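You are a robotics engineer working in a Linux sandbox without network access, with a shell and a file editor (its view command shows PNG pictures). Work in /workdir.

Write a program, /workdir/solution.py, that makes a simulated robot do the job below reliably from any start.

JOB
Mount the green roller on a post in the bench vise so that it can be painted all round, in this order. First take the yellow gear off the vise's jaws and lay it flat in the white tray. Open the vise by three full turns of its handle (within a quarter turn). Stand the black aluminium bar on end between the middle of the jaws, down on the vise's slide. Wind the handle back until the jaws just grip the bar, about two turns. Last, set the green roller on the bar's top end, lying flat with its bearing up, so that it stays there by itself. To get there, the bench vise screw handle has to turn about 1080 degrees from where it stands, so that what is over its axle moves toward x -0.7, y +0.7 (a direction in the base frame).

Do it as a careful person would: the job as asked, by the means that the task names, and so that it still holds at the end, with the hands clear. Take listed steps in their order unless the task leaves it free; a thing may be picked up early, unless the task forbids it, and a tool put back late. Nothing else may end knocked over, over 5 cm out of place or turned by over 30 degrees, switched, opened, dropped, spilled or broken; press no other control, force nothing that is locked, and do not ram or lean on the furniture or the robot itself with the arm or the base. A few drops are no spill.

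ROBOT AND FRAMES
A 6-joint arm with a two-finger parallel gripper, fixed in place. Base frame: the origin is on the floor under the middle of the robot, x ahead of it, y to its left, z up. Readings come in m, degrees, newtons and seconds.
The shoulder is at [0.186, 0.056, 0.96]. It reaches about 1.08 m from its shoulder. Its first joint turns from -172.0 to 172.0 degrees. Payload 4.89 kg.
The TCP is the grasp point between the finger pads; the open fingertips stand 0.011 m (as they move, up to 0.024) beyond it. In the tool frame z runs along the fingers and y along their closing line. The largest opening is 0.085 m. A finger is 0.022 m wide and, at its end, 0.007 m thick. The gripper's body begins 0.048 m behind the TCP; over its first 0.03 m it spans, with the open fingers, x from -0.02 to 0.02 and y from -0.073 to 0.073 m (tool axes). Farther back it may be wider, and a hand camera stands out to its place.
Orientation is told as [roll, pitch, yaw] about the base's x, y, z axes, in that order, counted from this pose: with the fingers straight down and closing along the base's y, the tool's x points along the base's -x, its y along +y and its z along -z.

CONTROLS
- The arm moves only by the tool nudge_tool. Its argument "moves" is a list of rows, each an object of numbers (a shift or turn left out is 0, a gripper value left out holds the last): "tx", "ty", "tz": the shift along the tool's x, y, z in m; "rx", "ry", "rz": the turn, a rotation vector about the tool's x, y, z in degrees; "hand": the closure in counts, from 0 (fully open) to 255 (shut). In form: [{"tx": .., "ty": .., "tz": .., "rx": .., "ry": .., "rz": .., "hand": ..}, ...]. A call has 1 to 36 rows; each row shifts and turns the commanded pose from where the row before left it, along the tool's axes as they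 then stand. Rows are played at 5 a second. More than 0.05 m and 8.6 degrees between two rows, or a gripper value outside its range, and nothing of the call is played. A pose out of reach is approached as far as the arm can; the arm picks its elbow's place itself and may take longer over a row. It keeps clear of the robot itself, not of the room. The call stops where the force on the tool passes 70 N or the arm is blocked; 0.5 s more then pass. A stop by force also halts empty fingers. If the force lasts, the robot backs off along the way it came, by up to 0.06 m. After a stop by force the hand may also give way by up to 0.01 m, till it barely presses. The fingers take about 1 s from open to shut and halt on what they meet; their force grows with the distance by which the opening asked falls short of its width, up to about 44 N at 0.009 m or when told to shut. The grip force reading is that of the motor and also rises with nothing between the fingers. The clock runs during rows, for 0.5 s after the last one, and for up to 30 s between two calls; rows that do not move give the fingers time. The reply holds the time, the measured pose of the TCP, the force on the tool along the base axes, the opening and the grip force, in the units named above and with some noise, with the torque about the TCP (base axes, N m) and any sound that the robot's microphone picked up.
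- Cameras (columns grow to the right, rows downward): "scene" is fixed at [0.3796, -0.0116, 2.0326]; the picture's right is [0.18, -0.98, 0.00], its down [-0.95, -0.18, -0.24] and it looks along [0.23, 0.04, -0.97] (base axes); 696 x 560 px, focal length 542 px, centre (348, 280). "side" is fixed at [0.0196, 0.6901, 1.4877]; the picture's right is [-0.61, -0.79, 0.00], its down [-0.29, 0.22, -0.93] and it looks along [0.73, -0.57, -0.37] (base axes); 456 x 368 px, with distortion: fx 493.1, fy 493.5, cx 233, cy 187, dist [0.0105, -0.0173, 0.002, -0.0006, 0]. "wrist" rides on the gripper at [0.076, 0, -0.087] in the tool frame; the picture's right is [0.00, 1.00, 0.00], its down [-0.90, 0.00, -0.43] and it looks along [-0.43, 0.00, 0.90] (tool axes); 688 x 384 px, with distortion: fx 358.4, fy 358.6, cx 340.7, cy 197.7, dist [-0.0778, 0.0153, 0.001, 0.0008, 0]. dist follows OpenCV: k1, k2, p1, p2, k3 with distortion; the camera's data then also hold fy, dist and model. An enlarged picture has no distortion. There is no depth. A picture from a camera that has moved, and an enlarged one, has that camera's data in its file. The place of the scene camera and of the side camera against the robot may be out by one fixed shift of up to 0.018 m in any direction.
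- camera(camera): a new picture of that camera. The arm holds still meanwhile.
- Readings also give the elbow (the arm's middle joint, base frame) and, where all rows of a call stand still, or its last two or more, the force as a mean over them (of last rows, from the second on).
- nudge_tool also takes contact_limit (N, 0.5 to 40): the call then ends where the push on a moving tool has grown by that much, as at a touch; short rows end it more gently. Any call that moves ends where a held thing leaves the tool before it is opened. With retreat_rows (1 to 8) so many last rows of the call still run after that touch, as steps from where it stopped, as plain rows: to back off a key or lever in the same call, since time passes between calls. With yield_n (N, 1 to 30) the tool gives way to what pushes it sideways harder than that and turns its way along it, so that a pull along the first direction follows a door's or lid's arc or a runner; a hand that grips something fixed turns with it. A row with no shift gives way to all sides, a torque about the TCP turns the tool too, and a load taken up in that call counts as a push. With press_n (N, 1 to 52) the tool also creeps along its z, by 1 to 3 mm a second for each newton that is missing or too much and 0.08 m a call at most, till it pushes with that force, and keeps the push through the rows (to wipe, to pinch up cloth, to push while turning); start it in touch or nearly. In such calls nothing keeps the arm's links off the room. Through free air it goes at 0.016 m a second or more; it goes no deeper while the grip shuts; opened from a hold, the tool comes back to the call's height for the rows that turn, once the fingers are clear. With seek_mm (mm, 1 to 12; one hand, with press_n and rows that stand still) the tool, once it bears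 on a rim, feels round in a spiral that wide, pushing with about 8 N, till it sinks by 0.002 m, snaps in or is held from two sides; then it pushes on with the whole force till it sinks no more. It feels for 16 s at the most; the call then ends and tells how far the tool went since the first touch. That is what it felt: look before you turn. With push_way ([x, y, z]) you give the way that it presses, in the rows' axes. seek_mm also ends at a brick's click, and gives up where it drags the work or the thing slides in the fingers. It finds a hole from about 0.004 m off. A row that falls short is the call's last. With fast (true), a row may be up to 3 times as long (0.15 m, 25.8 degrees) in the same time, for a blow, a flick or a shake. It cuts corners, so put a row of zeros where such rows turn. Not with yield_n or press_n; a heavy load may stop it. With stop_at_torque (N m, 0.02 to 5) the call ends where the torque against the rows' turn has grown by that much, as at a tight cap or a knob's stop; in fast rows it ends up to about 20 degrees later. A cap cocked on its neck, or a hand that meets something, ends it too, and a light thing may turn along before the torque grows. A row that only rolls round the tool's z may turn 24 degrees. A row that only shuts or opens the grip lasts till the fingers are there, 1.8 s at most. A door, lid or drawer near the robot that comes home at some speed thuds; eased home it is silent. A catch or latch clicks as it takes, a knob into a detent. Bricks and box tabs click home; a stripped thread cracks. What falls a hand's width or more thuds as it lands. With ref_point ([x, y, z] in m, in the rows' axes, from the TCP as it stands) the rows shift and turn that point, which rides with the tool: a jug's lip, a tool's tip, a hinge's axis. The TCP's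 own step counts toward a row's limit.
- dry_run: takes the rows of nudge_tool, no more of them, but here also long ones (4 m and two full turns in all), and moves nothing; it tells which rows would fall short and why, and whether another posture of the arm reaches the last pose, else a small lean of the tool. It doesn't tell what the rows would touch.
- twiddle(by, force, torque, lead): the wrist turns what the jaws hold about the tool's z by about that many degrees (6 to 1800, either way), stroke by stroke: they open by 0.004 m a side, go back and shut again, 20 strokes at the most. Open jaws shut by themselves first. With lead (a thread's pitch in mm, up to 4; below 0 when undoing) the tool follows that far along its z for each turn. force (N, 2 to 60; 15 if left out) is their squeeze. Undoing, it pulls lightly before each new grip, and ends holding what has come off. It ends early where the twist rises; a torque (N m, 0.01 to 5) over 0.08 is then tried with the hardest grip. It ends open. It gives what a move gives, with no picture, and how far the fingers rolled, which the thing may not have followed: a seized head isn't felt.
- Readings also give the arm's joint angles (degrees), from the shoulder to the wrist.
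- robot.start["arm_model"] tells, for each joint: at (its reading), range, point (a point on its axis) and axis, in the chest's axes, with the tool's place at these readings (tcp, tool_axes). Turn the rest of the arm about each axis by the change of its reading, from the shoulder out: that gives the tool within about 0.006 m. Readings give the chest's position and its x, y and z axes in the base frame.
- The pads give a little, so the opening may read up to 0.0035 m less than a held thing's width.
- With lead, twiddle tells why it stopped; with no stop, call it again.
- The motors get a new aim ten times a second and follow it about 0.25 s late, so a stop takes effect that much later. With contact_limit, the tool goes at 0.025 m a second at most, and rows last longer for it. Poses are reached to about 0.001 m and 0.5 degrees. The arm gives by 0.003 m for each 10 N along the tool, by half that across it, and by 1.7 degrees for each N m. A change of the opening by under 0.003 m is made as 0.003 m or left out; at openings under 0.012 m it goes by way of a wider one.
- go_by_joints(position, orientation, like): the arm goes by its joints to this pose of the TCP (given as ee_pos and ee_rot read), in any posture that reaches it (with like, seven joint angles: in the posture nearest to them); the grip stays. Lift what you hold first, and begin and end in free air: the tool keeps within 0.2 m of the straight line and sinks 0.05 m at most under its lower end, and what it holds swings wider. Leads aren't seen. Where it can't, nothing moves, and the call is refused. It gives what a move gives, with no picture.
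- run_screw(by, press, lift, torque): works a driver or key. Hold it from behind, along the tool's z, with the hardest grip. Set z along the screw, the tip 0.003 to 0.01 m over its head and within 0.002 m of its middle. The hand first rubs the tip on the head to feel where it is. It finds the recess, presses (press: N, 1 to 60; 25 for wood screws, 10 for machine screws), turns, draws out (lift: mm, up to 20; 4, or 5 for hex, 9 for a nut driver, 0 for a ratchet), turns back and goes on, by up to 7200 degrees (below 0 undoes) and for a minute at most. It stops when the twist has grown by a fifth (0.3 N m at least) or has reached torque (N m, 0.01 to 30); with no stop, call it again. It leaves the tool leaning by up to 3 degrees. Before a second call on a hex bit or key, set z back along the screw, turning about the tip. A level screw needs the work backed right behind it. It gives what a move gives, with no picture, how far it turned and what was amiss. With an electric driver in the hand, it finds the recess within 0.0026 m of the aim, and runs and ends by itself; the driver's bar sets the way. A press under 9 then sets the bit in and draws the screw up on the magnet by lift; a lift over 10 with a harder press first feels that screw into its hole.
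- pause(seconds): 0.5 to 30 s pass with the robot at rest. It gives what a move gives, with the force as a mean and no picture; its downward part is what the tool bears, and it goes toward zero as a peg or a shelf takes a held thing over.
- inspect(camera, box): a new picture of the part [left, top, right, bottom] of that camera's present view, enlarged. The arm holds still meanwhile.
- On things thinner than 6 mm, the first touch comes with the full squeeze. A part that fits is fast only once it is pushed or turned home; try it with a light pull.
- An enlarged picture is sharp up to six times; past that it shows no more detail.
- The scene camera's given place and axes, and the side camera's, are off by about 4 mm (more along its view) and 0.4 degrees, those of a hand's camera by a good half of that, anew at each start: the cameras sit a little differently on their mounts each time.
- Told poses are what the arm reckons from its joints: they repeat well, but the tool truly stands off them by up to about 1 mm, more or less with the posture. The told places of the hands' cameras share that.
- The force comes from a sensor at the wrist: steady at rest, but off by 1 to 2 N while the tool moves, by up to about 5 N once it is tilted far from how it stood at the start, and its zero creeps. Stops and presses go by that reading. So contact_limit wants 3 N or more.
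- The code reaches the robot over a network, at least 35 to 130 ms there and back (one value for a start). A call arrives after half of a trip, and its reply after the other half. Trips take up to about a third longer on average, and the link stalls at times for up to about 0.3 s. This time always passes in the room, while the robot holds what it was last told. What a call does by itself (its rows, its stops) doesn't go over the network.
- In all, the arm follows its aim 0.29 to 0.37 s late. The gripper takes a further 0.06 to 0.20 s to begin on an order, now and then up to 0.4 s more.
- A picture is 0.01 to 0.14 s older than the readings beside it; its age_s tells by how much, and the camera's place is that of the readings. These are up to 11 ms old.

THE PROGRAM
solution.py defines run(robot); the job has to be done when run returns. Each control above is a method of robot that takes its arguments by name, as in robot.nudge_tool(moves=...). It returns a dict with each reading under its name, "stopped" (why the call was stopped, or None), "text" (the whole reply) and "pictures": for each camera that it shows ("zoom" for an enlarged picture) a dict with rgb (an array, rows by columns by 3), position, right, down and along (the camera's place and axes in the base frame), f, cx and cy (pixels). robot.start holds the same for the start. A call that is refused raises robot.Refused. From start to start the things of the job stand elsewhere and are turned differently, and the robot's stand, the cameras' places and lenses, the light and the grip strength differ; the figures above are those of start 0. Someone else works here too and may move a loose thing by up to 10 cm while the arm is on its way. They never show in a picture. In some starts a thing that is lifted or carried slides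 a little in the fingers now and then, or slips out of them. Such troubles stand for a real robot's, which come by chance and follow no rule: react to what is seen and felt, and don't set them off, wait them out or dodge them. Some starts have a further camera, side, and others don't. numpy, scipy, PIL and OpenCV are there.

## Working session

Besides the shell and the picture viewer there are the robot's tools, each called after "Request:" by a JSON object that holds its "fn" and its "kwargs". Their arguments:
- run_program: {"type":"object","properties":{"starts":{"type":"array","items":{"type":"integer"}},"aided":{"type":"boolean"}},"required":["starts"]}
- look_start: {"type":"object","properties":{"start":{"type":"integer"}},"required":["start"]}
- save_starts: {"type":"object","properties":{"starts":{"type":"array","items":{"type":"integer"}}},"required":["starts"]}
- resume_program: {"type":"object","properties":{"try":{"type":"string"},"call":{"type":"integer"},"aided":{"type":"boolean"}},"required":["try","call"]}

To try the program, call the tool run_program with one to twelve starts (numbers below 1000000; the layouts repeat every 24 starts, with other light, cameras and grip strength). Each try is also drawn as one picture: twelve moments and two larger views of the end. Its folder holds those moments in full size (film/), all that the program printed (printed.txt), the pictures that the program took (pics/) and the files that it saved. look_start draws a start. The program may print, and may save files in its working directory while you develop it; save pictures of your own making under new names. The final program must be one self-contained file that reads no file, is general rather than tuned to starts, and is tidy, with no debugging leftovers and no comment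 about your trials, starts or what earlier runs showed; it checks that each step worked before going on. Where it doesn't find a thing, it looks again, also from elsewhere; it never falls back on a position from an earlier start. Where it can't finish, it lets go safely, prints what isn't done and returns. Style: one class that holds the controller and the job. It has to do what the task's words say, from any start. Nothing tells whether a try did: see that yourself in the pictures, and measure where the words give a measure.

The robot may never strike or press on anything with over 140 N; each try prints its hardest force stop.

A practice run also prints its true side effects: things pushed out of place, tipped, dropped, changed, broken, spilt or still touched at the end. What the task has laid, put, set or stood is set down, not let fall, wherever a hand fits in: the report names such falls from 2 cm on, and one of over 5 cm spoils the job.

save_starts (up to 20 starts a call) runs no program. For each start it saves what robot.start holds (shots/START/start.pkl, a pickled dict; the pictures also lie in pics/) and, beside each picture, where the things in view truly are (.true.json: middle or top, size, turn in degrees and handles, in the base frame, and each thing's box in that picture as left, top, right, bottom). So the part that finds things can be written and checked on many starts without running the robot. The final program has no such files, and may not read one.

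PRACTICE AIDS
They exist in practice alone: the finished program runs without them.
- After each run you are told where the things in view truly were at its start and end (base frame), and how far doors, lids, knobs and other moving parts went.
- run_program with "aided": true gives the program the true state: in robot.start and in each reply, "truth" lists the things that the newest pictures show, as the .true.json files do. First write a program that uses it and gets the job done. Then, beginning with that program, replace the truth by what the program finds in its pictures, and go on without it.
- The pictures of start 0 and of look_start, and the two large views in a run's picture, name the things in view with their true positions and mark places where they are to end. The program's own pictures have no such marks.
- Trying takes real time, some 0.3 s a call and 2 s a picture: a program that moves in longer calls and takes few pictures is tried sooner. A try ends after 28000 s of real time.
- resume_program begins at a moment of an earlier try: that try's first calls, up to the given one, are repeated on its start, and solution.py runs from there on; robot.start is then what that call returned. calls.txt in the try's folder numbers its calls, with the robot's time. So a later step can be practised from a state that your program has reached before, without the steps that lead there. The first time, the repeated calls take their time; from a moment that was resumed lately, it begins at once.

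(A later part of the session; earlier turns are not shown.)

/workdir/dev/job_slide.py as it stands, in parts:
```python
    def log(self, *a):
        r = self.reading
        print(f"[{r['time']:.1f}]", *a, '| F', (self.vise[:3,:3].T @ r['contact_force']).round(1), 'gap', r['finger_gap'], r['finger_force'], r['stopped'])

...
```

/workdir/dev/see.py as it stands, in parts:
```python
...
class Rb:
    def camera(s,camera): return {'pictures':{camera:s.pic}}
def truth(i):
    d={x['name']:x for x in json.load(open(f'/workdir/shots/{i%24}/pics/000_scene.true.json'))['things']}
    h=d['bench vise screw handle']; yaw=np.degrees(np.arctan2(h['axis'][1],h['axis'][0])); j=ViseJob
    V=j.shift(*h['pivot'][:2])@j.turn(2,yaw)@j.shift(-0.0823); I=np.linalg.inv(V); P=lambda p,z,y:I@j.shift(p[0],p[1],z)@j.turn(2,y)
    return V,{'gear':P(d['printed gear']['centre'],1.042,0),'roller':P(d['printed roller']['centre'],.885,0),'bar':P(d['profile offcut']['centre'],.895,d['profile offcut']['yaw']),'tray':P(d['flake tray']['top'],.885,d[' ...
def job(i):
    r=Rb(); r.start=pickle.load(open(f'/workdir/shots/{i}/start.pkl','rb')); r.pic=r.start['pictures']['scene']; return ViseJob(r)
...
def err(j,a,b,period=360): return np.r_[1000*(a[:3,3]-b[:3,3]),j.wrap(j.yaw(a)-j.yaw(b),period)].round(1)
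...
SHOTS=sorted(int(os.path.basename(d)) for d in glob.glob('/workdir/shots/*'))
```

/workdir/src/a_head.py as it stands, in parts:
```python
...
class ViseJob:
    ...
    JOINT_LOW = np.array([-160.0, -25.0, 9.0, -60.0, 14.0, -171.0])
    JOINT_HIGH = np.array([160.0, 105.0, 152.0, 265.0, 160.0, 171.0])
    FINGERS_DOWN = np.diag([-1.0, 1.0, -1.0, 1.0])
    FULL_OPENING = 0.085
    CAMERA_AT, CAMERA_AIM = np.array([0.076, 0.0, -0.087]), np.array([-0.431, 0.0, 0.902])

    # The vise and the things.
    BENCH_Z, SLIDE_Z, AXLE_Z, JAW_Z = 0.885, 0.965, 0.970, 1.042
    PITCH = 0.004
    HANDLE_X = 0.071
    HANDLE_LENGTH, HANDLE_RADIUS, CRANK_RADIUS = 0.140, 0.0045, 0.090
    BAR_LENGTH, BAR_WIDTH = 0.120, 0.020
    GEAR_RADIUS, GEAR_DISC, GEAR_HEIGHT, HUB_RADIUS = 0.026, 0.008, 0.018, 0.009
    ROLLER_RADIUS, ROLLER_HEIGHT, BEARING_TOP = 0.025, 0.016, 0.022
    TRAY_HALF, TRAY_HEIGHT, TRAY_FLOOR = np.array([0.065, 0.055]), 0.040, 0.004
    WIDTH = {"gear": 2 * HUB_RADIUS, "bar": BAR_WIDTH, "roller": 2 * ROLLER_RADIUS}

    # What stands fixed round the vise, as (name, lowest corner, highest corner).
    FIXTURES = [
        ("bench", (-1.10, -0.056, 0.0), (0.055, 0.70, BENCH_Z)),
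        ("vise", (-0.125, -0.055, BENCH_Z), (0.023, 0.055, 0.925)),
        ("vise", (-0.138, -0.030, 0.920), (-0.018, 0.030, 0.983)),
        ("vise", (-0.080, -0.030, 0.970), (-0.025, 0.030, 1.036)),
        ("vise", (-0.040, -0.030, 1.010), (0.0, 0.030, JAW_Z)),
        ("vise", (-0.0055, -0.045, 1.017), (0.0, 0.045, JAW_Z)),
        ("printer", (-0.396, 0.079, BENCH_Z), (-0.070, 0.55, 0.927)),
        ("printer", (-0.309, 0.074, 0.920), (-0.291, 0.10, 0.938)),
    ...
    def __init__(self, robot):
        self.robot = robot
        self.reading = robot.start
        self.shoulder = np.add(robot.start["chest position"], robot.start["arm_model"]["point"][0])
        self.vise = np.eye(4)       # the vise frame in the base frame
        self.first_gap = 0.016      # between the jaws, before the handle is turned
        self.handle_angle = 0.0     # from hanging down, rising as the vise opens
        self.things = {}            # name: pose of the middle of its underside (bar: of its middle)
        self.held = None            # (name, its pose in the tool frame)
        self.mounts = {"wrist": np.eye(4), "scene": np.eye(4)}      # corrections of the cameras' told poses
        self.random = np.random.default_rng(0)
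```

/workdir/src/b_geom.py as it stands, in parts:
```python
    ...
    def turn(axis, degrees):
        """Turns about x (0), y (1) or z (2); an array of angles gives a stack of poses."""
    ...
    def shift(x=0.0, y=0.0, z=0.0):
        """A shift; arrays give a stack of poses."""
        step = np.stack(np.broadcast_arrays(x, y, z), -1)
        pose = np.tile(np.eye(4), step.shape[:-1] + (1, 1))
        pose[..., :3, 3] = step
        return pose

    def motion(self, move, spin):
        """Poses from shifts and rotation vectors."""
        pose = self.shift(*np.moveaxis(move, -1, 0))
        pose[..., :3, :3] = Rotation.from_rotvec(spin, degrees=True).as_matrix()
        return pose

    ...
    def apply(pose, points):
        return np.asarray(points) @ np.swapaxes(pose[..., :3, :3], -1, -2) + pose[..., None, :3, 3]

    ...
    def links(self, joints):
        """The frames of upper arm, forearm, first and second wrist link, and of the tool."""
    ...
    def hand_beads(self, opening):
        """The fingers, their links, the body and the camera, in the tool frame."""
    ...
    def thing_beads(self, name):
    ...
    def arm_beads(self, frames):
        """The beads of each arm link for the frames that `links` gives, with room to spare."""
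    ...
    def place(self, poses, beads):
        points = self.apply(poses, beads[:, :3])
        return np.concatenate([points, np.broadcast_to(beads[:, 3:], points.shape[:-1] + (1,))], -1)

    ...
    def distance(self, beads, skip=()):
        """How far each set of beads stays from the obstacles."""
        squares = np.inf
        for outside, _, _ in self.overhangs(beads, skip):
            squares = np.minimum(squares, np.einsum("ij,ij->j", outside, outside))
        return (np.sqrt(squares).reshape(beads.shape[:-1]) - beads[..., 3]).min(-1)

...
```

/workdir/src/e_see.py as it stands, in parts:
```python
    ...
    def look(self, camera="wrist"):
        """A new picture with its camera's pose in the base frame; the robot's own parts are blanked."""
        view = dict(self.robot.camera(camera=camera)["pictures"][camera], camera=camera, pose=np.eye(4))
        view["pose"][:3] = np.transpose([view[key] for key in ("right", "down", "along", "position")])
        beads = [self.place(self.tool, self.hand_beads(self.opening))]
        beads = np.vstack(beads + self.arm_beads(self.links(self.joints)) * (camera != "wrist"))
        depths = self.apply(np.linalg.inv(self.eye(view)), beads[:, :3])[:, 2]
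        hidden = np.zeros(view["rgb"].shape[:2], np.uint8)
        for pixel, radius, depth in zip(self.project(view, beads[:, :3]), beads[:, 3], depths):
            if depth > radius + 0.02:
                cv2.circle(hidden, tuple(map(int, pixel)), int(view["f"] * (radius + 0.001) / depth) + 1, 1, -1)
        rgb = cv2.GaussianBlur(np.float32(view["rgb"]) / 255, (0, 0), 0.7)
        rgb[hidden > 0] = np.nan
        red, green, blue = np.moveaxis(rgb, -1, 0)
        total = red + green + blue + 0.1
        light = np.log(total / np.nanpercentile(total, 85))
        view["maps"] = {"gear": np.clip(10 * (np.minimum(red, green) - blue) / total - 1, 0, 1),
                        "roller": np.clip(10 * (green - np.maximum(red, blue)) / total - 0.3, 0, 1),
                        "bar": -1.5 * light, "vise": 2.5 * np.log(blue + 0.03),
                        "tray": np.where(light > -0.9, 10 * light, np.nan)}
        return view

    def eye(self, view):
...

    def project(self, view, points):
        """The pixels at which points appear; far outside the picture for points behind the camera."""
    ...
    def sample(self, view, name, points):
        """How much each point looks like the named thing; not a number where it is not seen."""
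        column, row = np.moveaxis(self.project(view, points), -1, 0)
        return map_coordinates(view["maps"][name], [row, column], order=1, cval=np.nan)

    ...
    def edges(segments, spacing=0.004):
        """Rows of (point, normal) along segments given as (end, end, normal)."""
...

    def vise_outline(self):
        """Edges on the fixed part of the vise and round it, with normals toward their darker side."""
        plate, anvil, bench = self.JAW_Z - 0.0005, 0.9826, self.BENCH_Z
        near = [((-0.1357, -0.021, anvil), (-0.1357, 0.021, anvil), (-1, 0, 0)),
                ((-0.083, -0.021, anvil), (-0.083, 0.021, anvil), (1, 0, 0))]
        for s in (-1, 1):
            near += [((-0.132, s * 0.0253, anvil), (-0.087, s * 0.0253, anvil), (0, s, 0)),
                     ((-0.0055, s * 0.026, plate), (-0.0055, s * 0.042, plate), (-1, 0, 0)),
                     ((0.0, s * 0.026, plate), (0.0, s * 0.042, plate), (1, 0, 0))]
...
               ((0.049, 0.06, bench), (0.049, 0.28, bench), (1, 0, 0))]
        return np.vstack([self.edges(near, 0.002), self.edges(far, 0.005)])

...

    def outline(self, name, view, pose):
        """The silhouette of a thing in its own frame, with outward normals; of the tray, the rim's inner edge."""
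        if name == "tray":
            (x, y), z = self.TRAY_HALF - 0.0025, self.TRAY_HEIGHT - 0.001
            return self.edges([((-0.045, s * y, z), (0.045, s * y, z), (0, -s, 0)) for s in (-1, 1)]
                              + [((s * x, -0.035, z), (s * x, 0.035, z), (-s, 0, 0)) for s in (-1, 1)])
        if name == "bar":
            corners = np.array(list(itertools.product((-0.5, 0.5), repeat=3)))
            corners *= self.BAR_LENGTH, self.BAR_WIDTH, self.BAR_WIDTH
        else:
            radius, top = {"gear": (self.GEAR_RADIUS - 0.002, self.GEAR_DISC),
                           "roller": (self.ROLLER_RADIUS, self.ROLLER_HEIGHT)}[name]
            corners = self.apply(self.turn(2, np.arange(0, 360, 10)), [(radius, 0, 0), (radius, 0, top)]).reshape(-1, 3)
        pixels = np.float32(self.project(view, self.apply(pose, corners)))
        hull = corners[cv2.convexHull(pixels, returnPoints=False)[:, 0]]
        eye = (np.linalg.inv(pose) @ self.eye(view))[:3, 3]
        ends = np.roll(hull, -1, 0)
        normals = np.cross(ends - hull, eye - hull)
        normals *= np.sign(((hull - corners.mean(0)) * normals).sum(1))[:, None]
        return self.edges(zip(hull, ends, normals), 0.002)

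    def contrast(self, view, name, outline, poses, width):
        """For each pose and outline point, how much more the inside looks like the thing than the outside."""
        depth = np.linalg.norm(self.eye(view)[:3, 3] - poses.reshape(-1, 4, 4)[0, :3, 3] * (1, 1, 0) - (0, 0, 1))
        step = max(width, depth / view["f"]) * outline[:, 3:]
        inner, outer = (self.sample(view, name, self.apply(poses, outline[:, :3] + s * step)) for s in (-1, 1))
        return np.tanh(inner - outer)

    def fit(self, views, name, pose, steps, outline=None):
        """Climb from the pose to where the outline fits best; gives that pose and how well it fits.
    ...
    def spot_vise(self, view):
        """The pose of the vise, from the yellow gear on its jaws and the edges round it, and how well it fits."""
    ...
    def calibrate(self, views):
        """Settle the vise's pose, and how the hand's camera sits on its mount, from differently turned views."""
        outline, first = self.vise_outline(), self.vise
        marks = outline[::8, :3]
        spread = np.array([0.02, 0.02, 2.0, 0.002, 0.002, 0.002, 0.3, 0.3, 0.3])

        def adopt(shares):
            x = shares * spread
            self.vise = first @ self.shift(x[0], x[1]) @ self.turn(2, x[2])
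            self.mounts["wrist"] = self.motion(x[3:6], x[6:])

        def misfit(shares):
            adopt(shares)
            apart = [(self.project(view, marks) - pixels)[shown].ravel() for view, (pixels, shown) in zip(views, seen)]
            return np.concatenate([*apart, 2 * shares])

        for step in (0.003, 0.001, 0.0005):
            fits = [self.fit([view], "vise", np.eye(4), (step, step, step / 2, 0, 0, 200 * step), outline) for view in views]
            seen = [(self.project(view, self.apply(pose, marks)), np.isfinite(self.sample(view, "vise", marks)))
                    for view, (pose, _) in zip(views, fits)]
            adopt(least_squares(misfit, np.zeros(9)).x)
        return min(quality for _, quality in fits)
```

View /workdir/v/a.png

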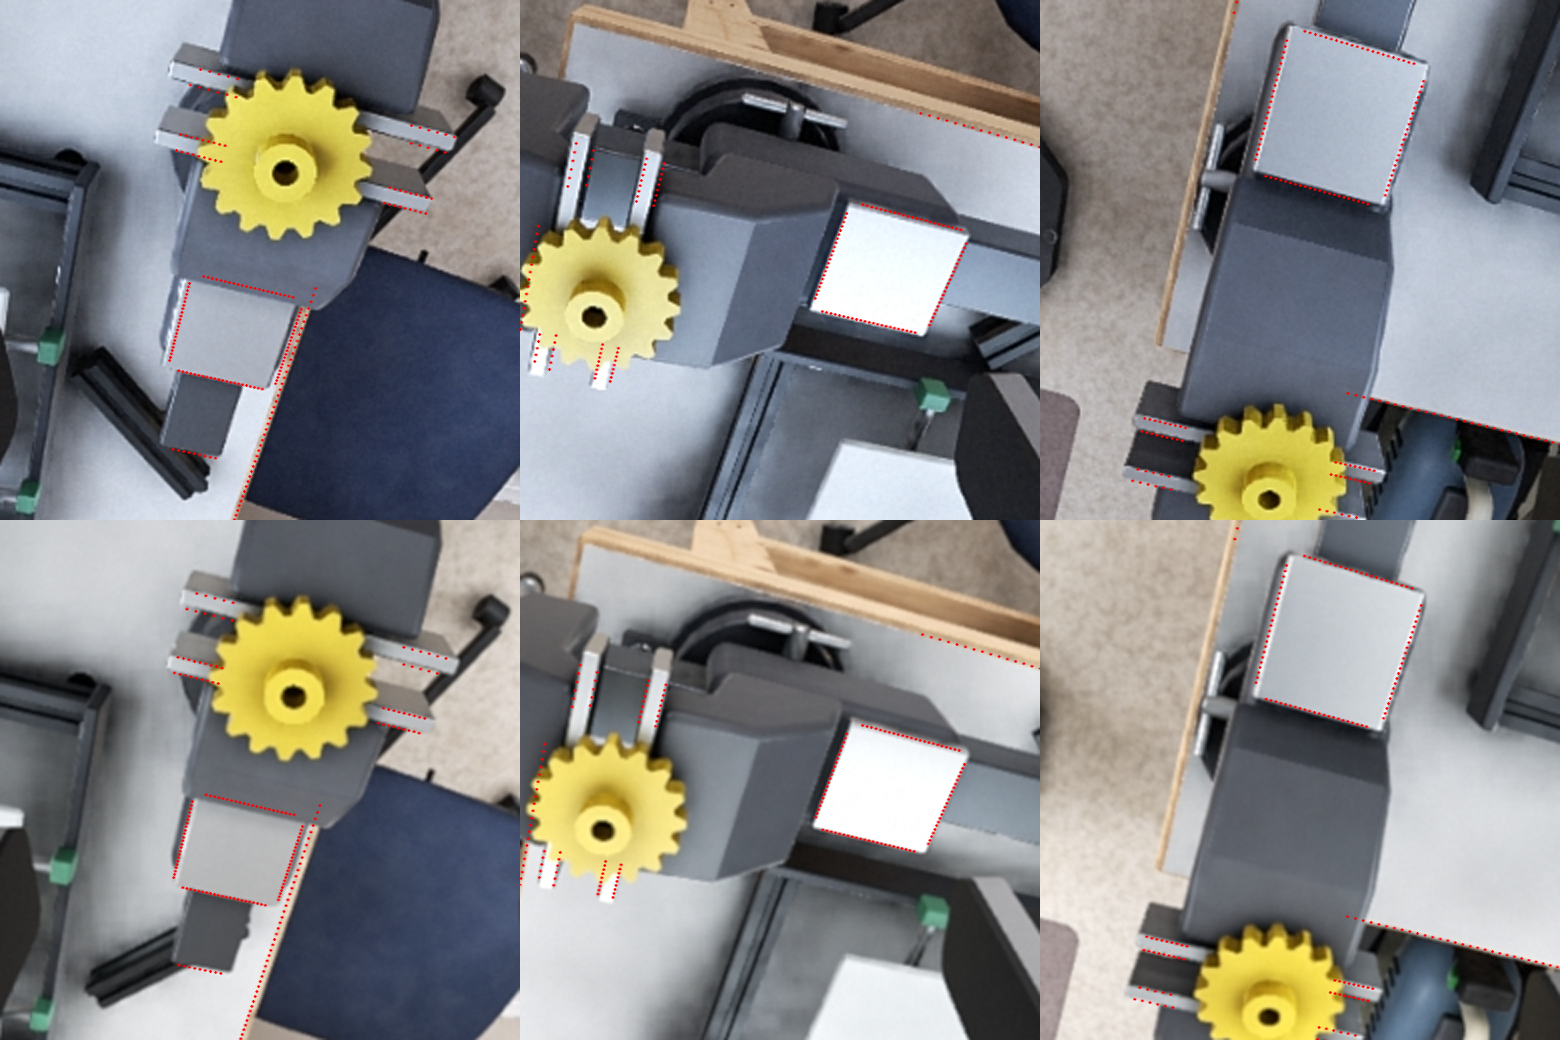

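```bash
cd /workdir; python3 - <<'E'
s=open('src/e_see.py').read()
i=s.index('        view["maps"] ='); k=s.index('        return view\n')
s=s[:i]+'''        yellow = np.clip(12 * (green - blue - np.abs(red - green)) / total - 0.6, 0, 1)
        view["maps"] = {"gear": yellow,
                        "roller": np.clip(10 * (green - np.maximum(red, blue)) / total - 0.3, 0, 1) * (1 - yellow),
                        "bar": -1.5 * light,
                        "vise": np.where(yellow < 0.3, 2.5 * np.log(blue + 0.05), np.nan),
                        "tray": np.where(light > -0.9, 10 * light, np.nan)}
'''+s[k:]
i=s.index('    def vise_outline'); k=s.index('    def outline(')
s=s[:i]+'''    def in_sight(self, view, points, skip=()):
        """Whether nothing that is known stands between each point and the camera."""
        rays = self.eye(view)[:3, 3] - points
        rays /= np.linalg.norm(rays, axis=1)[:, None]
        track = points[:, None] + np.geomspace(0.005, 0.2, 14)[:, None] * rays[:, None]
        return self.distance(np.pad(track, ((0, 0), (0, 0), (0, 1))), skip) > 0

    def plate_edges(self, left):
        """The two top edges of a bright jaw plate."""
        return [((x, -0.042, self.JAW_Z - 0.0005), (x, 0.042, self.JAW_Z - 0.0005), (side, 0, 0))
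                for x, side in ((left, -1), (left + 0.0055, 1))]

    def vise_outline(self):
        """Edges of the fixed jaw's plate, the anvil and the bench, with normals toward their darker side."""
        anvil, bench = 0.9826, self.BENCH_Z
        near = [((x, -0.021, anvil), (x, 0.021, anvil), (s, 0, 0)) for x, s in ((-0.1357, -1), (-0.083, 1))]
        near += [((-0.132, s * 0.0253, anvil), (-0.087, s * 0.0253, anvil), (0, s, 0)) for s in (-1, 1)]
        far = [((-0.55, -0.0506, bench), (-0.13, -0.0506, bench), (0, -1, 0)),
               ((0.049, 0.06, bench), (0.049, 0.28, bench), (1, 0, 0))]
        return np.vstack([self.edges(near + self.plate_edges(-0.0055), 0.002), self.edges(far, 0.005)])

'''+s[k:]
i=s.index('        for step in (0.003, 0.001, 0.0005):')
s=s[:i]+'''        for step in (0.003, 0.001, 0.0005):
            fits = [self.fit([view], "vise", np.eye(4), (step, step, step / 2, 0, 0, 200 * step),
                             outline[self.in_sight(view, outline[:, :3], ("gear",))]) for view in views]
            seen = [(self.project(view, self.apply(pose, marks)), np.isfinite(self.sample(view, "vise", marks)))
                    for view, (pose, _) in zip(views, fits)]
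            adopt(least_squares(misfit, np.zeros(9)).x)
        return min(quality for _, quality in fits)

    def measure_gap(self, view):
        """The gap between the jaws, from the bright tops of their plates as seen from above."""
        places = self.shift(np.arange(-0.004, 0.045, 0.0001))
        scores = np.nansum(self.contrast(view, "vise", self.edges(self.plate_edges(0.0), 0.001), places, 0.001), 1)
        x = places[:, 0, 3]
        fixed = np.nansum(self.contrast(view, "vise", self.edges(self.plate_edges(-0.0055), 0.001), places[x < 0.004], 0.001), 1)
        return x[np.argmax(np.where(x > 0.008, scores, -np.inf))] - x[fixed.argmax()]

    def search(self, name, view):
        """The pose of a thing that lies anywhere in the picture, and how well it fits."""
        lift = self.BAR_WIDTH / 2 * (name == "bar")
        rests = [(self.BENCH_Z, (-0.95, 0.049), (-0.05, 0.23))]
        if name in ("gear", "roller"):
            rests += [(self.SLIDE_Z, (self.jaw_gap - 0.2175, -0.15), (-0.017, 0.017)), (0.983, (-0.136, -0.10), (-0.025, 0.025)),
                      (self.JAW_Z, (-0.025, self.jaw_gap + 0.025), (-0.045, 0.045))]
        points = np.vstack([list(itertools.product(np.arange(*xs, 0.004), np.arange(*ys, 0.004), [z + lift]))
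                            for z, xs, ys in rests])
        if name == "tray":
            room = self.distance(np.c_[points + (0, 0, 0.03), np.full(len(points), 0.04)][:, None], ("bench", *self.things))
            points = points[(room > 0) & np.isfinite(self.sample(view, name, points))]
        else:
            likeness = [self.sample(view, name, points + (x, y, 0.008)) for x, y in self.PROBES[name]]
            points = points[np.mean(likeness, 0) > 0.5]
            points = points[self.in_sight(view, points + (0, 0, 0.008), self.things)]
        if len(points) == 0:
            return None, 0.0
        spins = {"bar": np.arange(0, 180, 8), "tray": np.arange(0, 180, 5)}.get(name, [0])
        poses = (self.shift(*points.T)[:, None] @ self.turn(2, spins)).reshape(-1, 4, 4)
        scores = np.nansum(self.contrast(view, name, *self.footprint(name, poses)), 1)
        best = poses[np.argsort(-scores)[:200]]
        if name != "tray":
            best = best[self.distance(self.place(best, self.thing_beads(name)), ("bench", *self.things)) > -0.008]
        return self.refine(name, [view], best[0]) if len(best) else (None, 0.0)

    def footprint(self, name, poses):
        if name == "tray":
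            return self.outline(name, None, None)[::3], poses, 0.004
        if name == "bar":
            x, y = self.BAR_LENGTH / 2 + 0.002, self.BAR_WIDTH / 2 + 0.003
            sides = [((-0.055, s * y, 0), (0.055, s * y, 0), (0, s, 0)) for s in (-1, 1)]
            ends = [((s * x, -0.01, 0), (s * x, 0.01, 0), (s, 0, 0)) for s in (-1, 1)]
            return np.vstack([self.edges(sides, 0.012), self.edges(ends, 0.004)]), poses, 0.010
        round_about = self.turn(2, np.arange(0, 360, 20))[:, :3, 0]
        return np.c_[0.026 * round_about + (0, 0, 0.006), round_about], poses, 0.009

    def refine(self, name, views, pose):
        return self.fit(views, name, pose, (0.003, 0.003, 0, 0, 0, 2.5 * (name in ("bar", "tray"))))
'''
open('src/e_see.py','w').write(s)
s=open('src/a_head.py').read()
s=s.replace('''
    # What stands fixed''','''    PROBES = {"bar": [(0, 0)], "gear": [(0.016, 0), (-0.016, 0), (0, 0.016), (0, -0.016)]}
    PROBES["roller"] = PROBES["gear"]

    # What stands fixed''')
open('src/a_head.py','w').write(s)
E
cat > dev/t.py <<'E'
import sys; sys.path.insert(0,'/workdir/dev')
from see import *
R={n:[] for n in ('vise','gear','roller','bar','tray')}
for i in SHOTS:
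    j=job(i); v=j.look('scene'); V,q=j.spot_vise(v); T,th=truth(i); j.vise=V; R['vise'].append(np.r_[err(j,V,T),q,0])
    for n in ('gear','roller','bar','tray'):
        t=time.time(); P,q=j.search(n,v); e=err(j,P,th[n],180) if P is not None else np.full(4,999.)
        if n in('gear','roller'): e[3]=0
        R[n].append(np.r_[e,q,time.time()-t])
        if abs(e[:3]).max()>14 or abs(e[3])>4: print(i,n,e,q)
for n in R: a=np.array(R[n]); print(n,np.median(a,0).round(2),a.min(0).round(2),a.max(0).round(2))
E
python3 dev/t.py
```

```text
0 tray [  8.7 -19.6   0.   89.4] 0.6107961142935404
1 bar [-341.    72.4    0.    43.5] 0.37938855642295743
1 tray [ 11.3 -24.5   0.   89. ] 0.5662892504436213
2 tray [383.2 -26.3   0.   23.3] 0.452293428881415
3 tray [  5.2   7.    0.  -89.1] 0.7041281461715698
4 bar [-436.5   72.9    0.    82. ] 0.4184307879712208
4 tray [35.6 -4.4  0.  88. ] 0.46325364897522747
5 tray [ 11.8  -7.    0.  -89.8] 0.881886899471283
6 tray [122.3 -45.4   0.  -79.2] 0.5165939331054688
7 gear [  -6.    67.9 -157.     0. ] 0.33517753471762446
7 tray [ 2.4 -4.8  0.  89.1] 0.673786381312779
8 bar [-377.9   33.9    0.    -4.3] 0.5067855651120106
8 tray [111.3 -44.3   0.   87. ] 0.49595837844045537
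9 bar [  2.7  19.2   0.  -22. ] 0.3334510297660368
9 tray [ 31.9 -13.1   0.  -88.4] 0.526238759358724
10 gear [  20.7   69.6 -157.     0. ] 0.3290966486526748
10 tray [ 28.1 -17.8   0.  -89.1] 0.5571780263641735
11 bar [-326.8   68.3    0.    62.5] 0.3894697442112199
11 tray [122.  -51.    0.    0.4] 0.530679013994005
12 bar [-365.3   55.     0.    34. ] 0.49452255432864267
12 tray [ 95.8 -17.5   0.   87. ] 0.46162661110482567
15 bar [-373.6   98.8    0.   -36.8] 0.5175846053893307
15 tray [109.8 -40.6   0.    1.6] 0.5080073752054354
16 tray [138.  -32.    0.    7.9] 0.4876448402942066
17 tray [106.5 -37.9   0.   -9.6] 0.5126694202423095
19 tray [201.8 -35.1   0.  -23.5] 0.4402250429479087
20 tray [122.8 -44.6   0.  -89.5] 0.592735481262207
21 gear [  -6.8   59.7 -157.     0. ] 0.3392087322170452
21 tray [19.7 -5.5  0.  88.8] 0.48185274077624807
22 tray [101.3 -43.1   0.   -7.5] 0.3744765956227372
23 bar [-345.7   48.6    0.    -8.3] 0.4915578911103398
23 tray [118.3 -50.2   0.   79.1] 0.47673742394698293
24 tray [116.4 -55.9   0.   85.9] 0.5301195608602988
25 bar [-341.3   64.7    0.    40.3] 0.40550369814217807
25 tray [  9.4 -11.1   0.  -89.5] 0.6285719275474548
26 tray [388.2  29.4   0.  -49.1] 0.37598908253205127
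27 tray [126.5 -27.6   0.  -81.1] 0.5900947768966873
28 bar [-11.3  53.7   0.    0. ] 0.4464859560311559
28 tray [29.1  1.5  0.  88.8] 0.36734614794767356
29 tray [  9.2  -9.3   0.  -89.8] 0.749841034412384
30 tray [137.3 -32.7   0.  -89.4] 0.5598621622721354
31 tray [121.  -48.8   0.   87.9] 0.6277589435818829
32 bar [-372.4   31.5    0.    -4.2] 0.4554839536368129
33 bar [  3.3  17.7   0.  -21.3] 0.3196609221309064
33 tray [121.7 -30.3   0.   78.2] 0.5174452129163241
43 tray [254.6 -26.8   0.  -22.6] 0.4674467321944563
67 tray [250.7 -34.5   0.  -26.1] 0.5091839366488986
1003 tray [-259.   -23.2    0.    66.4] 0.38889431371921446
1004 gear [  32.5   65.  -157.     0. ] 0.3729493092682402
1004 tray [122.8 -37.    0.  -88.8] 0.4793964967889301
1007 bar [-347.4   46.7    0.    -8.4] 0.43546998357198324
1007 tray [120.6 -49.5   0.   83.8] 0.4865046320734797
1009 bar [-357.5   62.7    0.    43.1] 0.43256635550993033
1009 tray [  3.5 -22.2   0.   89.3] 0.5554731880746236
1010 tray [386.7  29.1   0.  -49.6] 0.43187881469726563
vise [-1.35  4.35  0.   -0.15  0.67  0.  ] [-36.2  -14.3    0.    -1.4    0.53   0.  ] [19.4  20.8   0.    0.8   0.78  0.  ]
gear [-0.5   0.65  0.    0.    0.61  0.05] [  -6.8    -1.3  -157.      0.      0.33    0.04] [32.5  69.6   0.    0.    0.68  0.07]
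roller [-2.55 -0.5   0.    0.    0.63  0.04] [ -7.8  -10.     0.     0.     0.36   0.04] [ 2.4  12.8   0.    0.    0.71  0.07]
bar [-2.05  0.7   0.    0.05  0.7   0.59] [-436.5    -6.6     0.    -36.8     0.32    0.3 ] [ 3.3  98.8   0.   82.    0.88  0.73]
tray [ 98.55 -22.7    0.    -0.35   0.53   2.98] [-259.    -55.9     0.    -89.8     0.37    2.53] [388.2   29.4    0.    89.4    0.88   3.7 ]
```

```bash
cd /workdir; cat > dev/t.py <<'E'
import sys; sys.path.insert(0,'/workdir/dev')
from see import *
ims=[]
for i in SHOTS:
    j=job(i); v=j.look('scene'); V,q=j.spot_vise(v); T,th=truth(i); j.vise=V
    e=err(j,V,T)
    if np.hypot(*e[:2])>22: print(i,e,q)
    if i not in (0,2,11,12,19,22): continue
    X,Y=np.meshgrid(np.arange(-.85,-.3,.0013),np.arange(.12,-.1,-.0013)); uv=np.float32(j.project(v,np.stack([X,Y,0*X+.924],-1)))
    im=cv2.remap(np.float32(v['rgb']),uv[...,0],uv[...,1],cv2.INTER_CUBIC); g=im.mean(2)
    th_=cv2.morphologyEx(cv2.GaussianBlur(g,(0,0),.8),cv2.MORPH_TOPHAT,np.ones((9,9)))*10
    w=cv2.GaussianBlur((im[...,0]-im[...,2])/(g+10),(0,0),2); w=(w-np.median(w[g>150]))*2000+128
    ims.append(np.hstack([im,np.dstack([th_]*3),np.dstack([w]*3)]).clip(0,255).astype(np.uint8))
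Image.fromarray(np.vstack(ims)).save('v/a.png')
E
python3 dev/t.py
```

```text
7 [-36.2   0.5   0.   -0.3] 0.6780450087327223
32 [12.6 20.8  0.   0. ] 0.6689249267578125
```

View /workdir/v/a.png

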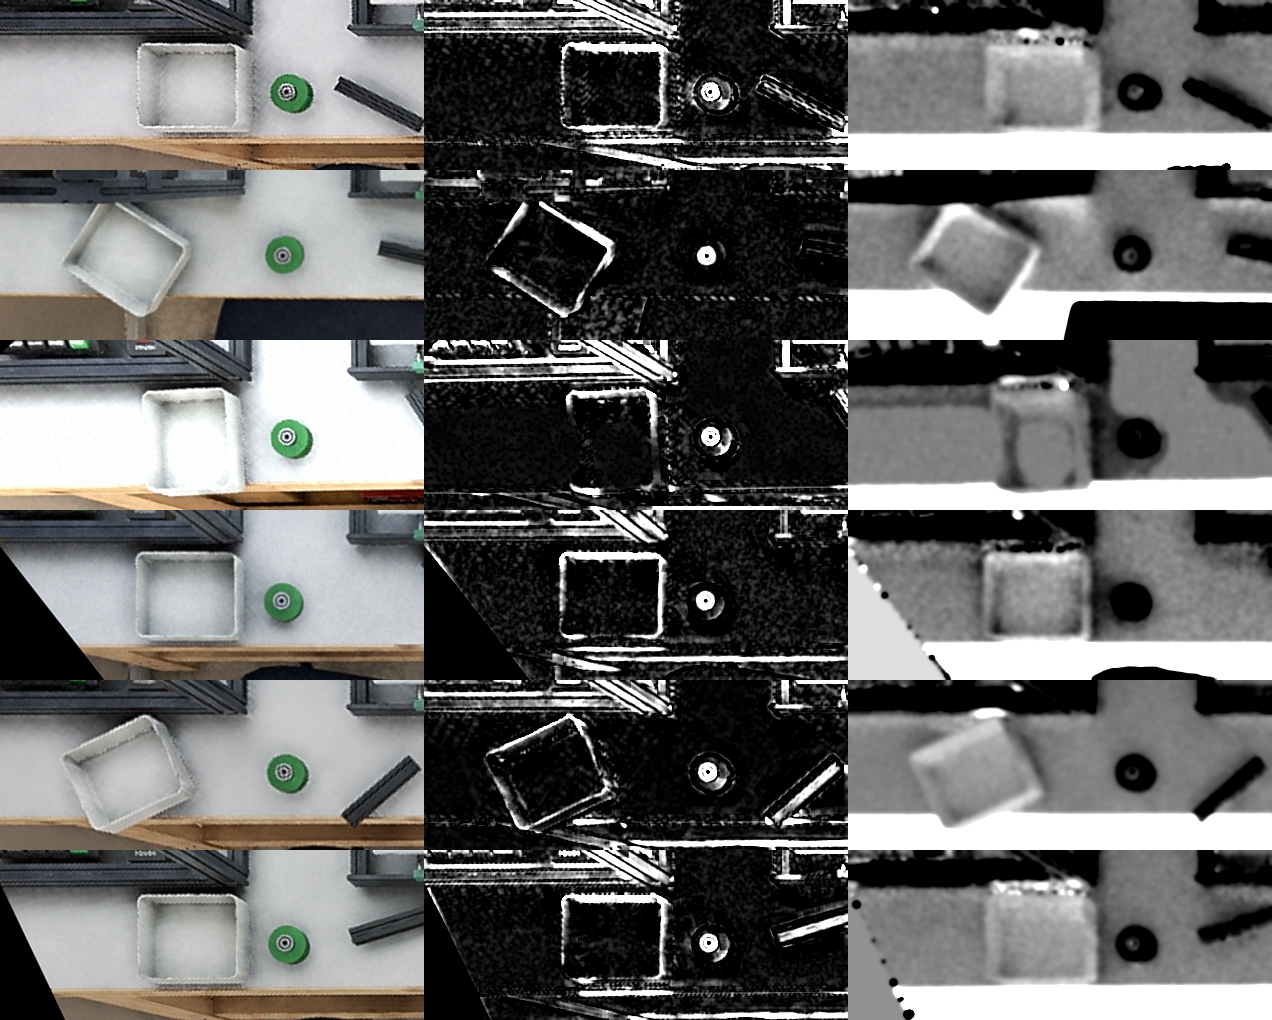

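```bash
cd /workdir; cat > src/e_see.py <<'E'

    # -------------------------------------------------------------------- seeing

    def look(self, camera="wrist"):
        """A new picture, with maps of how much each pixel looks like each thing; the robot itself is blanked."""
        view = dict(self.robot.camera(camera=camera)["pictures"][camera], camera=camera, pose=np.eye(4))
        view["pose"][:3] = np.transpose([view[key] for key in ("right", "down", "along", "position")])
        red, green, blue = cv2.split(cv2.GaussianBlur(np.float32(view["rgb"]) / 255, (0, 0), 0.7))
        total = red + green + blue + 0.1
        light = total / np.percentile(total, 85)
        yellow = np.clip(12 * (green - blue - np.abs(red - green)) / total - 0.6, 0, 1)
        size = int(0.006 * view["f"] / max(view["position"][2] - self.BENCH_Z, 0.12)) * 2 + 3
        thin_lines = cv2.morphologyEx(light, cv2.MORPH_TOPHAT, np.ones((size, size)))
        view["maps"] = {"gear": 2 * yellow,
                        "roller": np.clip(20 * (green - np.maximum(red, blue)) / total - 0.6, 0, 2) * (1 - yellow),
                        "bar": -1.5 * np.log(light),
                        "vise": np.where(yellow < 0.3, 2.5 * np.log(blue + 0.05), np.nan),
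                        "tray": np.where(light > 0.4, 15 * thin_lines, np.nan)}
        beads = [self.place(self.tool, self.hand_beads(self.opening))]
        beads = np.vstack(beads + self.arm_beads(self.links(self.joints)) * (camera != "wrist"))
        depths = self.apply(np.linalg.inv(self.eye(view)), beads[:, :3])[:, 2]
        hidden = np.zeros(light.shape, np.uint8)
        for pixel, radius, depth in zip(self.project(view, beads[:, :3]), beads[:, 3], depths):
            if depth > radius + 0.02:
                cv2.circle(hidden, tuple(map(int, pixel)), int(view["f"] * (radius + 0.001) / depth) + 1, 1, -1)
        for likeness in view["maps"].values():
            likeness[hidden > 0] = np.nan
        return view

    def eye(self, view):
        return np.linalg.inv(self.vise) @ view["pose"] @ self.mounts[view["camera"]]

    def project(self, view, points):
        """The pixels at which points appear; far outside the picture for points behind the camera."""
        local = self.apply(np.linalg.inv(self.eye(view)), points)
        x, y = np.moveaxis(local[..., :2] / np.maximum(local[..., 2:], 1e-4), -1, 0).clip(-3, 3)
        k1, k2, p1, p2, k3 = view.get("dist", np.zeros(5))
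        r = np.minimum(x * x + y * y, 2)
        gain = 1 + r * (k1 + r * (k2 + r * k3))
        x, y = x * gain + 2 * p1 * x * y + p2 * (r + 2 * x * x), y * gain + p1 * (r + 2 * y * y) + 2 * p2 * x * y
        return np.stack([view["cx"] + view["f"] * x, view["cy"] + view.get("fy", view["f"]) * y], -1) - 0.5

    def sample(self, view, name, points):
        """How much each point looks like the named thing; not a number where it is not seen."""
        column, row = np.moveaxis(self.project(view, points), -1, 0)
        return map_coordinates(view["maps"][name], [row, column], order=1, cval=np.nan)

    def in_sight(self, view, points):
        """Whether none of the fixtures stands between each point and the camera."""
        rays = self.eye(view)[:3, 3] - points
        rays /= np.linalg.norm(rays, axis=1)[:, None]
        track = points[:, None] + np.geomspace(0.005, 0.2, 14)[:, None] * rays[:, None]
        return self.distance(np.pad(track, ((0, 0), (0, 0), (0, 1))), self.things) > 0

    @staticmethod
    def edges(segments, spacing=0.002):
        """An outline: rows of (point, normal) along segments given as (end, end, normal)."""
        rows = []
        for a, b, normal in segments:
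            count = int(np.linalg.norm(np.subtract(b, a)) / spacing) + 1
            points = a + np.outer(np.arange(0.5, count) / count, np.subtract(b, a))
            rows.append(np.c_[points, np.tile(normal / np.linalg.norm(normal), (count, 1))])
        return np.vstack(rows)

    def rectangle(self, middle, half, corner, spacing=0.002):
        """The outline of a level rectangle without its corners."""
        (x, y), (inner_x, inner_y) = half, np.subtract(half, corner)
        outline = self.edges([((s * x, -inner_y, 0), (s * x, inner_y, 0), (s, 0, 0)) for s in (-1, 1)]
                             + [((-inner_x, s * y, 0), (inner_x, s * y, 0), (0, s, 0)) for s in (-1, 1)], spacing)
        return outline + (*middle, 0, 0, 0)

    def vise_outline(self):
        """The edges of the bright anvil and of the bench top."""
        bench = [((-0.55, -0.0506, self.BENCH_Z), (-0.13, -0.0506, self.BENCH_Z), (0, -1, 0)),
                 ((0.049, 0.06, self.BENCH_Z), (0.049, 0.28, self.BENCH_Z), (1, 0, 0))]
        return np.vstack([self.rectangle((-0.1094, 0, 0.9826), (0.0263, 0.0253), 0.004, 0.0015), self.edges(bench, 0.005)])

    def plate_outline(self):
        """The edges of the fixed jaw plate's bright top."""
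        return self.rectangle((-self.PLATE / 2, 0, self.JAW_Z - 0.0005), (self.PLATE / 2, 0.045), 0.0025)

    def outline(self, name, view, pose):
        """The silhouette of a thing in its own frame; of the tray, the rim, with normals that point inward."""
        if name == "tray":
            return self.rectangle((0, 0, self.TRAY_HEIGHT), self.TRAY_HALF - 0.0014, 0.012) * (1, 1, 1, -1, -1, 1)
        if name == "bar":
            corners = np.array(list(itertools.product((-0.5, 0.5), repeat=3)))
            corners *= self.BAR_LENGTH, self.BAR_WIDTH, self.BAR_WIDTH
        else:
            radius, top = {"gear": (self.GEAR_RADIUS - 0.002, self.GEAR_DISC),
                           "roller": (self.ROLLER_RADIUS, self.ROLLER_HEIGHT)}[name]
            corners = self.apply(self.turn(2, np.arange(0, 360, 10)), [(radius, 0, 0), (radius, 0, top)]).reshape(-1, 3)
        pixels = np.float32(self.project(view, self.apply(pose, corners)))
        hull = corners[cv2.convexHull(pixels, returnPoints=False)[:, 0]]
        eye = (np.linalg.inv(pose) @ self.eye(view))[:3, 3]
        ends = np.roll(hull, -1, 0)
        normals = np.cross(ends - hull, eye - hull)
        normals *= np.sign(((hull - corners.mean(0)) * normals).sum(1))[:, None]
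        return self.edges(zip(hull, ends, normals))

    def contrast(self, view, name, outline, poses, width):
        """For each pose and outline point, how much more the inside looks like the thing than the outside."""
        depth = np.linalg.norm(self.apply(poses.reshape(-1, 4, 4)[0], outline[:1, :3]) - self.eye(view)[:3, 3])
        step = max(width, depth / view["f"]) * outline[:, 3:]
        inner, outer = (self.sample(view, name, self.apply(poses, outline[:, :3] + side * step))
                        for side in ((0, 2) if name == "tray" else (-1, 1)))
        return np.tanh(inner - outer)

    def fit(self, views, name, pose, steps, outline=None):
        """Climb from the pose to where the outline fits best; gives that pose and how well it fits, up to 1.

        The steps are the first ones along x, y, z and about x, y, z of the thing; it gets five times as far.
        """
        grid = np.array(list(itertools.product(*(step * np.arange(-2, 3) if step else [0] for step in steps))))
        width = max(steps[:3])
        while width > 0.00015:
            outlines = [self.outline(name, view, pose) if outline is None else outline for view in views]
            poses = pose @ self.motion(grid[:, :3], grid[:, 3:])
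            scores = sum(np.nansum(self.contrast(view, name, edges, poses, 1.5 * width), -1)
                         for view, edges in zip(views, outlines))
            pose = poses[np.argmax(scores - 1e-3 * np.abs(grid).sum(1))]
            grid, width = 0.6 * grid, 0.6 * width
        found = np.concatenate([self.contrast(view, name, edges, pose, 0.003) for view, edges in zip(views, outlines)])
        return pose, float(np.nansum(found) / max(np.isfinite(found).sum(), 0.6 * len(found)))

    def spot_vise(self, view):
        """The pose of the vise, from the yellow gear on its jaws and the edges round it, and how well it fits."""
        _, _, sizes, middles = cv2.connectedComponentsWithStats(np.uint8(view["maps"]["gear"] > 1))
        eye, outline = self.eye(view), self.vise_outline()
        dx, dy, spin = np.array(list(itertools.product(*[np.arange(-0.015, 0.016, 0.005)] * 2, range(0, 360, 3)))).T
        fits = [(np.eye(4), 0.0)]
        for blob in 1 + np.argsort(-sizes[1:, cv2.CC_STAT_AREA])[:3]:
            ray = eye[:3, :3] @ np.append((middles[blob] - (view["cx"], view["cy"])) / view["f"], 1)
            x, y, _ = eye[:3, 3] + ray * (self.JAW_Z + self.GEAR_DISC - eye[2, 3]) / ray[2]
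            poses = self.shift(x + dx, y + dy) @ self.turn(2, spin)
            best = poses[np.nansum(self.contrast(view, "vise", outline, poses, 0.006), -1).argmax()]
            fits.append(self.fit([view], "vise", best, (0.003, 0.003, 0, 0, 0, 1.0), outline))
        return max(fits, key=lambda fit: fit[1])

    def calibrate(self, views):
        """Settle the vise's pose, and how the hand's camera sits on its mount, from differently turned views."""
        outline, first = np.vstack([self.vise_outline(), self.plate_outline()]), self.vise
        marks = outline[::8, :3]
        spread = np.array([0.02, 0.02, 2.0, 0.002, 0.002, 0.002, 0.3, 0.3, 0.3])

        def adopt(shares):
            x = shares * spread
            self.vise = first @ self.shift(x[0], x[1]) @ self.turn(2, x[2])
            self.mounts["wrist"] = self.motion(x[3:6], x[6:])

        def misfit(shares):
            adopt(shares)
            apart = [(self.project(view, marks) - pixels)[shown].ravel() for view, (pixels, shown) in zip(views, seen)]
            return np.concatenate([*apart, 2 * shares])

        for step in (0.0025, 0.001, 0.0005):
            fits = [self.fit([view], "vise", np.eye(4), (step, step, step / 2, 0, 0, 200 * step),
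                             outline[self.in_sight(view, outline[:, :3])]) for view in views]
            seen = [(self.project(view, self.apply(pose, marks)), np.isfinite(self.sample(view, "vise", marks)))
                    for view, (pose, _) in zip(views, fits)]
            adopt(least_squares(misfit, np.zeros(9)).x)
        return min(quality for _, quality in fits)

    def measure_gap(self, view):
        """The gap between the jaws, from the bright tops of their plates as seen from above."""
        places = np.arange(-0.004, 0.05, 0.0001)
        scores = np.nansum(self.contrast(view, "vise", self.plate_outline(), self.shift(places), 0.001), 1)
        fixed, moving = (places[part][scores[part].argmax()] for part in (places < 0.004, places > 0.012))
        return moving - fixed - self.PLATE

    def resting_places(self, name):
        """Points on the bench, and on the flat tops of the vise, at which a thing may lie."""
        tops = [(self.BENCH_Z + self.BAR_WIDTH / 2 * (name == "bar"), (-0.95, 0.049), (-0.05, 0.23))]
        if name in ("gear", "roller"):
            tops += [(self.SLIDE_Z, (self.jaw_gap - 0.2175, -0.15), (-0.017, 0.017)),
                     (0.983, (-0.136, -0.10), (-0.025, 0.025)),
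                     (self.JAW_Z, (-0.025, self.jaw_gap + 0.025), (-0.045, 0.045))]
        return np.vstack([list(itertools.product(np.arange(*xs, 0.004), np.arange(*ys, 0.004), [z]))
                          for z, xs, ys in tops])

    def search(self, name, view):
        """The pose of a thing that lies anywhere in the picture, and how well it fits."""
        points = self.resting_places(name)
        if name == "tray":
            outline, width, spins = self.outline(name, view, None)[::6], 0.004, np.arange(0, 180, 5)
            body = np.array([(0, 0, 0.03, 0.045)])
            points = points[np.isfinite(self.sample(view, name, points))]
        elif name == "bar":
            outline, width, spins = self.rectangle((0, 0, 0), (0.062, 0.013), 0.005, 0.008), 0.010, np.arange(0, 180, 8)
            body = self.beads([((-0.05, 0, 0), (0.05, 0, 0), 0.009)])
            points = points[self.sample(view, name, points) > 0.5]
        else:
            ring = self.turn(2, np.arange(0, 360, 20))[:, :3, 0]
            outline, width, spins = np.c_[0.026 * ring + (0, 0, 0.006), ring], 0.009, [0]
            body = np.array([(0, 0, 0.023, 0.02)])
            points = points[self.sample(view, name, points[:, None] + 0.016 * ring[::3] + (0, 0, 0.008)).mean(1) > 1]
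        skip = ("bench", *self.things)
        points = points[self.in_sight(view, points + (0, 0, 0.02)) & (self.distance(self.place(self.shift(*points.T), body[len(body) // 2][None]), skip) > -0.003)]
        if len(points) == 0:
            return None, 0.0
        poses = (self.shift(*points.T)[:, None] @ self.turn(2, spins)).reshape(-1, 4, 4)
        poses = poses[np.argsort(-np.nansum(self.contrast(view, name, outline, poses, width), 1))[:3000]]
        poses = poses[self.distance(self.place(poses, body), skip) > -0.003]
        fits = [(None, 0.0)]
        while len(poses) and len(fits) < 4:
            fits.append(self.refine(name, [view], poses[0]))
            poses = poses[np.linalg.norm(poses[:, :3, 3] - poses[0, :3, 3], axis=1) > 0.02]
        return max(fits, key=lambda fit: fit[1])

    def refine(self, name, views, pose):
        return self.fit(views, name, pose, (0.002, 0.002, 0, 0, 0, 2.0 * (name in ("bar", "tray"))))
E
python3 - <<'E'
s=open('/workdir/src/a_head.py').read()
i=s.index('    PROBES = '); k=s.index('\n    # What stands fixed')
s=s[:i]+s[k:]
s=s.replace("    PITCH = 0.004\n","    PITCH, PLATE = 0.004, 0.0055\n")
open('/workdir/src/a_head.py','w').write(s)
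E
cat > dev/t_scene.py <<'E'
import sys; sys.path.insert(0,'/workdir/dev')
from see import *
R={n:[] for n in ('vise','gear','roller','bar','tray')}
for i in SHOTS:
    j=job(i); v=j.look('scene'); V,q=j.spot_vise(v); T,th=truth(i); j.vise=V; R['vise'].append(np.r_[err(j,V,T),q,0])
    for n in ('gear','roller','bar','tray'):
        t=time.time(); P,q=j.search(n,v); e=err(j,P,th[n],180) if P is not None else np.full(4,999.)
        if n in('gear','roller'): e[3]=0
        R[n].append(np.r_[e,q,time.time()-t])
        if abs(e[:3]).max()>16 or abs(e[3])>4: print(i,n,e,round(q,2))
for n in R: a=np.array(R[n]); print(n,np.median(a,0).round(2),a.min(0).round(2),a.max(0).round(2))
E
python3 dev/t_scene.py
```

```text
8 bar [-149.8  129.9    0.    86.1] 0.74
12 bar [-365.    55.     0.    33.8] 0.6
32 bar [-362.1   32.9    0.    -4.8] 0.53
1004 bar [-321.5  101.3    0.   -40.8] 0.54
1006 bar [-274.8   48.7    0.   -16.8] 0.83
1007 bar [-347.3   46.8    0.    -8.4] 0.48
vise [-1.4   3.75  0.    0.    0.77  0.  ] [-20.   -15.4    0.    -0.9    0.61   0.  ] [19.8  20.5   0.    0.8   0.91  0.  ]
gear [-0.35  0.05  0.    0.    0.95  0.08] [-4.2  -2.    0.    0.    0.68  0.04] [1.4  2.1  0.   0.   0.96 0.1 ]
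roller [-2.6  -0.3   0.    0.    0.95  0.06] [-7.6  -8.1   0.    0.    0.76  0.03] [1.2  3.6  0.   0.   0.96 0.09]
bar [-1.75  0.15  0.   -0.15  0.77  0.5 ] [-365.     -3.1     0.    -40.8     0.48    0.31] [  1.3  129.9    0.    86.1    0.93   0.68]
tray [-1.55 -1.2   0.   -0.4   0.79  3.08] [ -7.9  -11.6    0.    -1.6    0.39   2.32] [7.   6.3  0.   0.7  0.98 4.16]
```

```bash
cd /workdir; cat > dev/t.py <<'E'
import sys; sys.path.insert(0,'/workdir/dev')
from see import *
ims=[]
for i in (8,12,32,1004,1006,1007):
    j=job(i); v=j.look('scene'); V,q=j.spot_vise(v); T,th=truth(i); j.vise=V
    X,Y=np.meshgrid(np.arange(-.75,.05,.0011),np.arange(.25,-.07,-.0011)); uv=np.float32(j.project(v,np.stack([X,Y,0*X+.895],-1)))
    im=cv2.remap(v['rgb'],uv[...,0],uv[...,1],cv2.INTER_CUBIC)
    P,q=j.search('bar',v); G,qq=j.refine('bar',[v],th['bar']); print(i,q,qq,err(j,G,th['bar'],180),j.in_sight(v,G[None,:3,3]+(0,0,.02)),j.distance(j.place(G,j.beads([((-0.05, 0, 0), (0.05, 0, 0), 0.009)])),('bench',)))
    for M,c in ((P,(255,0,0)),(G,(0,255,0))):
        for p in j.apply(M,j.rectangle((0,0,0),(.06,.01),0)[:,:3]): cv2.circle(im,(int((p[0]+.75)/.0011),int((.25-p[1])/.0011)),1,c,-1)
    ims.append(im)
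Image.fromarray(np.vstack([np.hstack(ims[k:k+2]) for k in (0,2,4)])).save('v/a.png')
E
python3 dev/t.py
```

```text
8 0.7351955735539816 0.4806347582713667 [-1.1 -4.2  0.  -0.9] [ True] 0.019456613421440123
12 0.5994969563311842 0.435070313603045 [ 0.8 -1.5  0.  -0.1] [ True] 0.014458793759346009
32 0.5349077431552381 0.39353138567453405 [-1.5 -4.9  0.   0.1] [ True] 0.019294339776039122
1004 0.5388133037521179 0.7323814300169428 [-1.8 -0.8  0.   0.9] [ True] 0.0566471773982048
1006 0.8269661593149944 0.7911670179252165 [-1.8  1.9  0.   0. ] [ True] 0.02336059844493866
1007 0.4768759026584855 0.6100847175322384 [-1.3  0.2  0.   0.3] [ True] 0.024615127205848693
```

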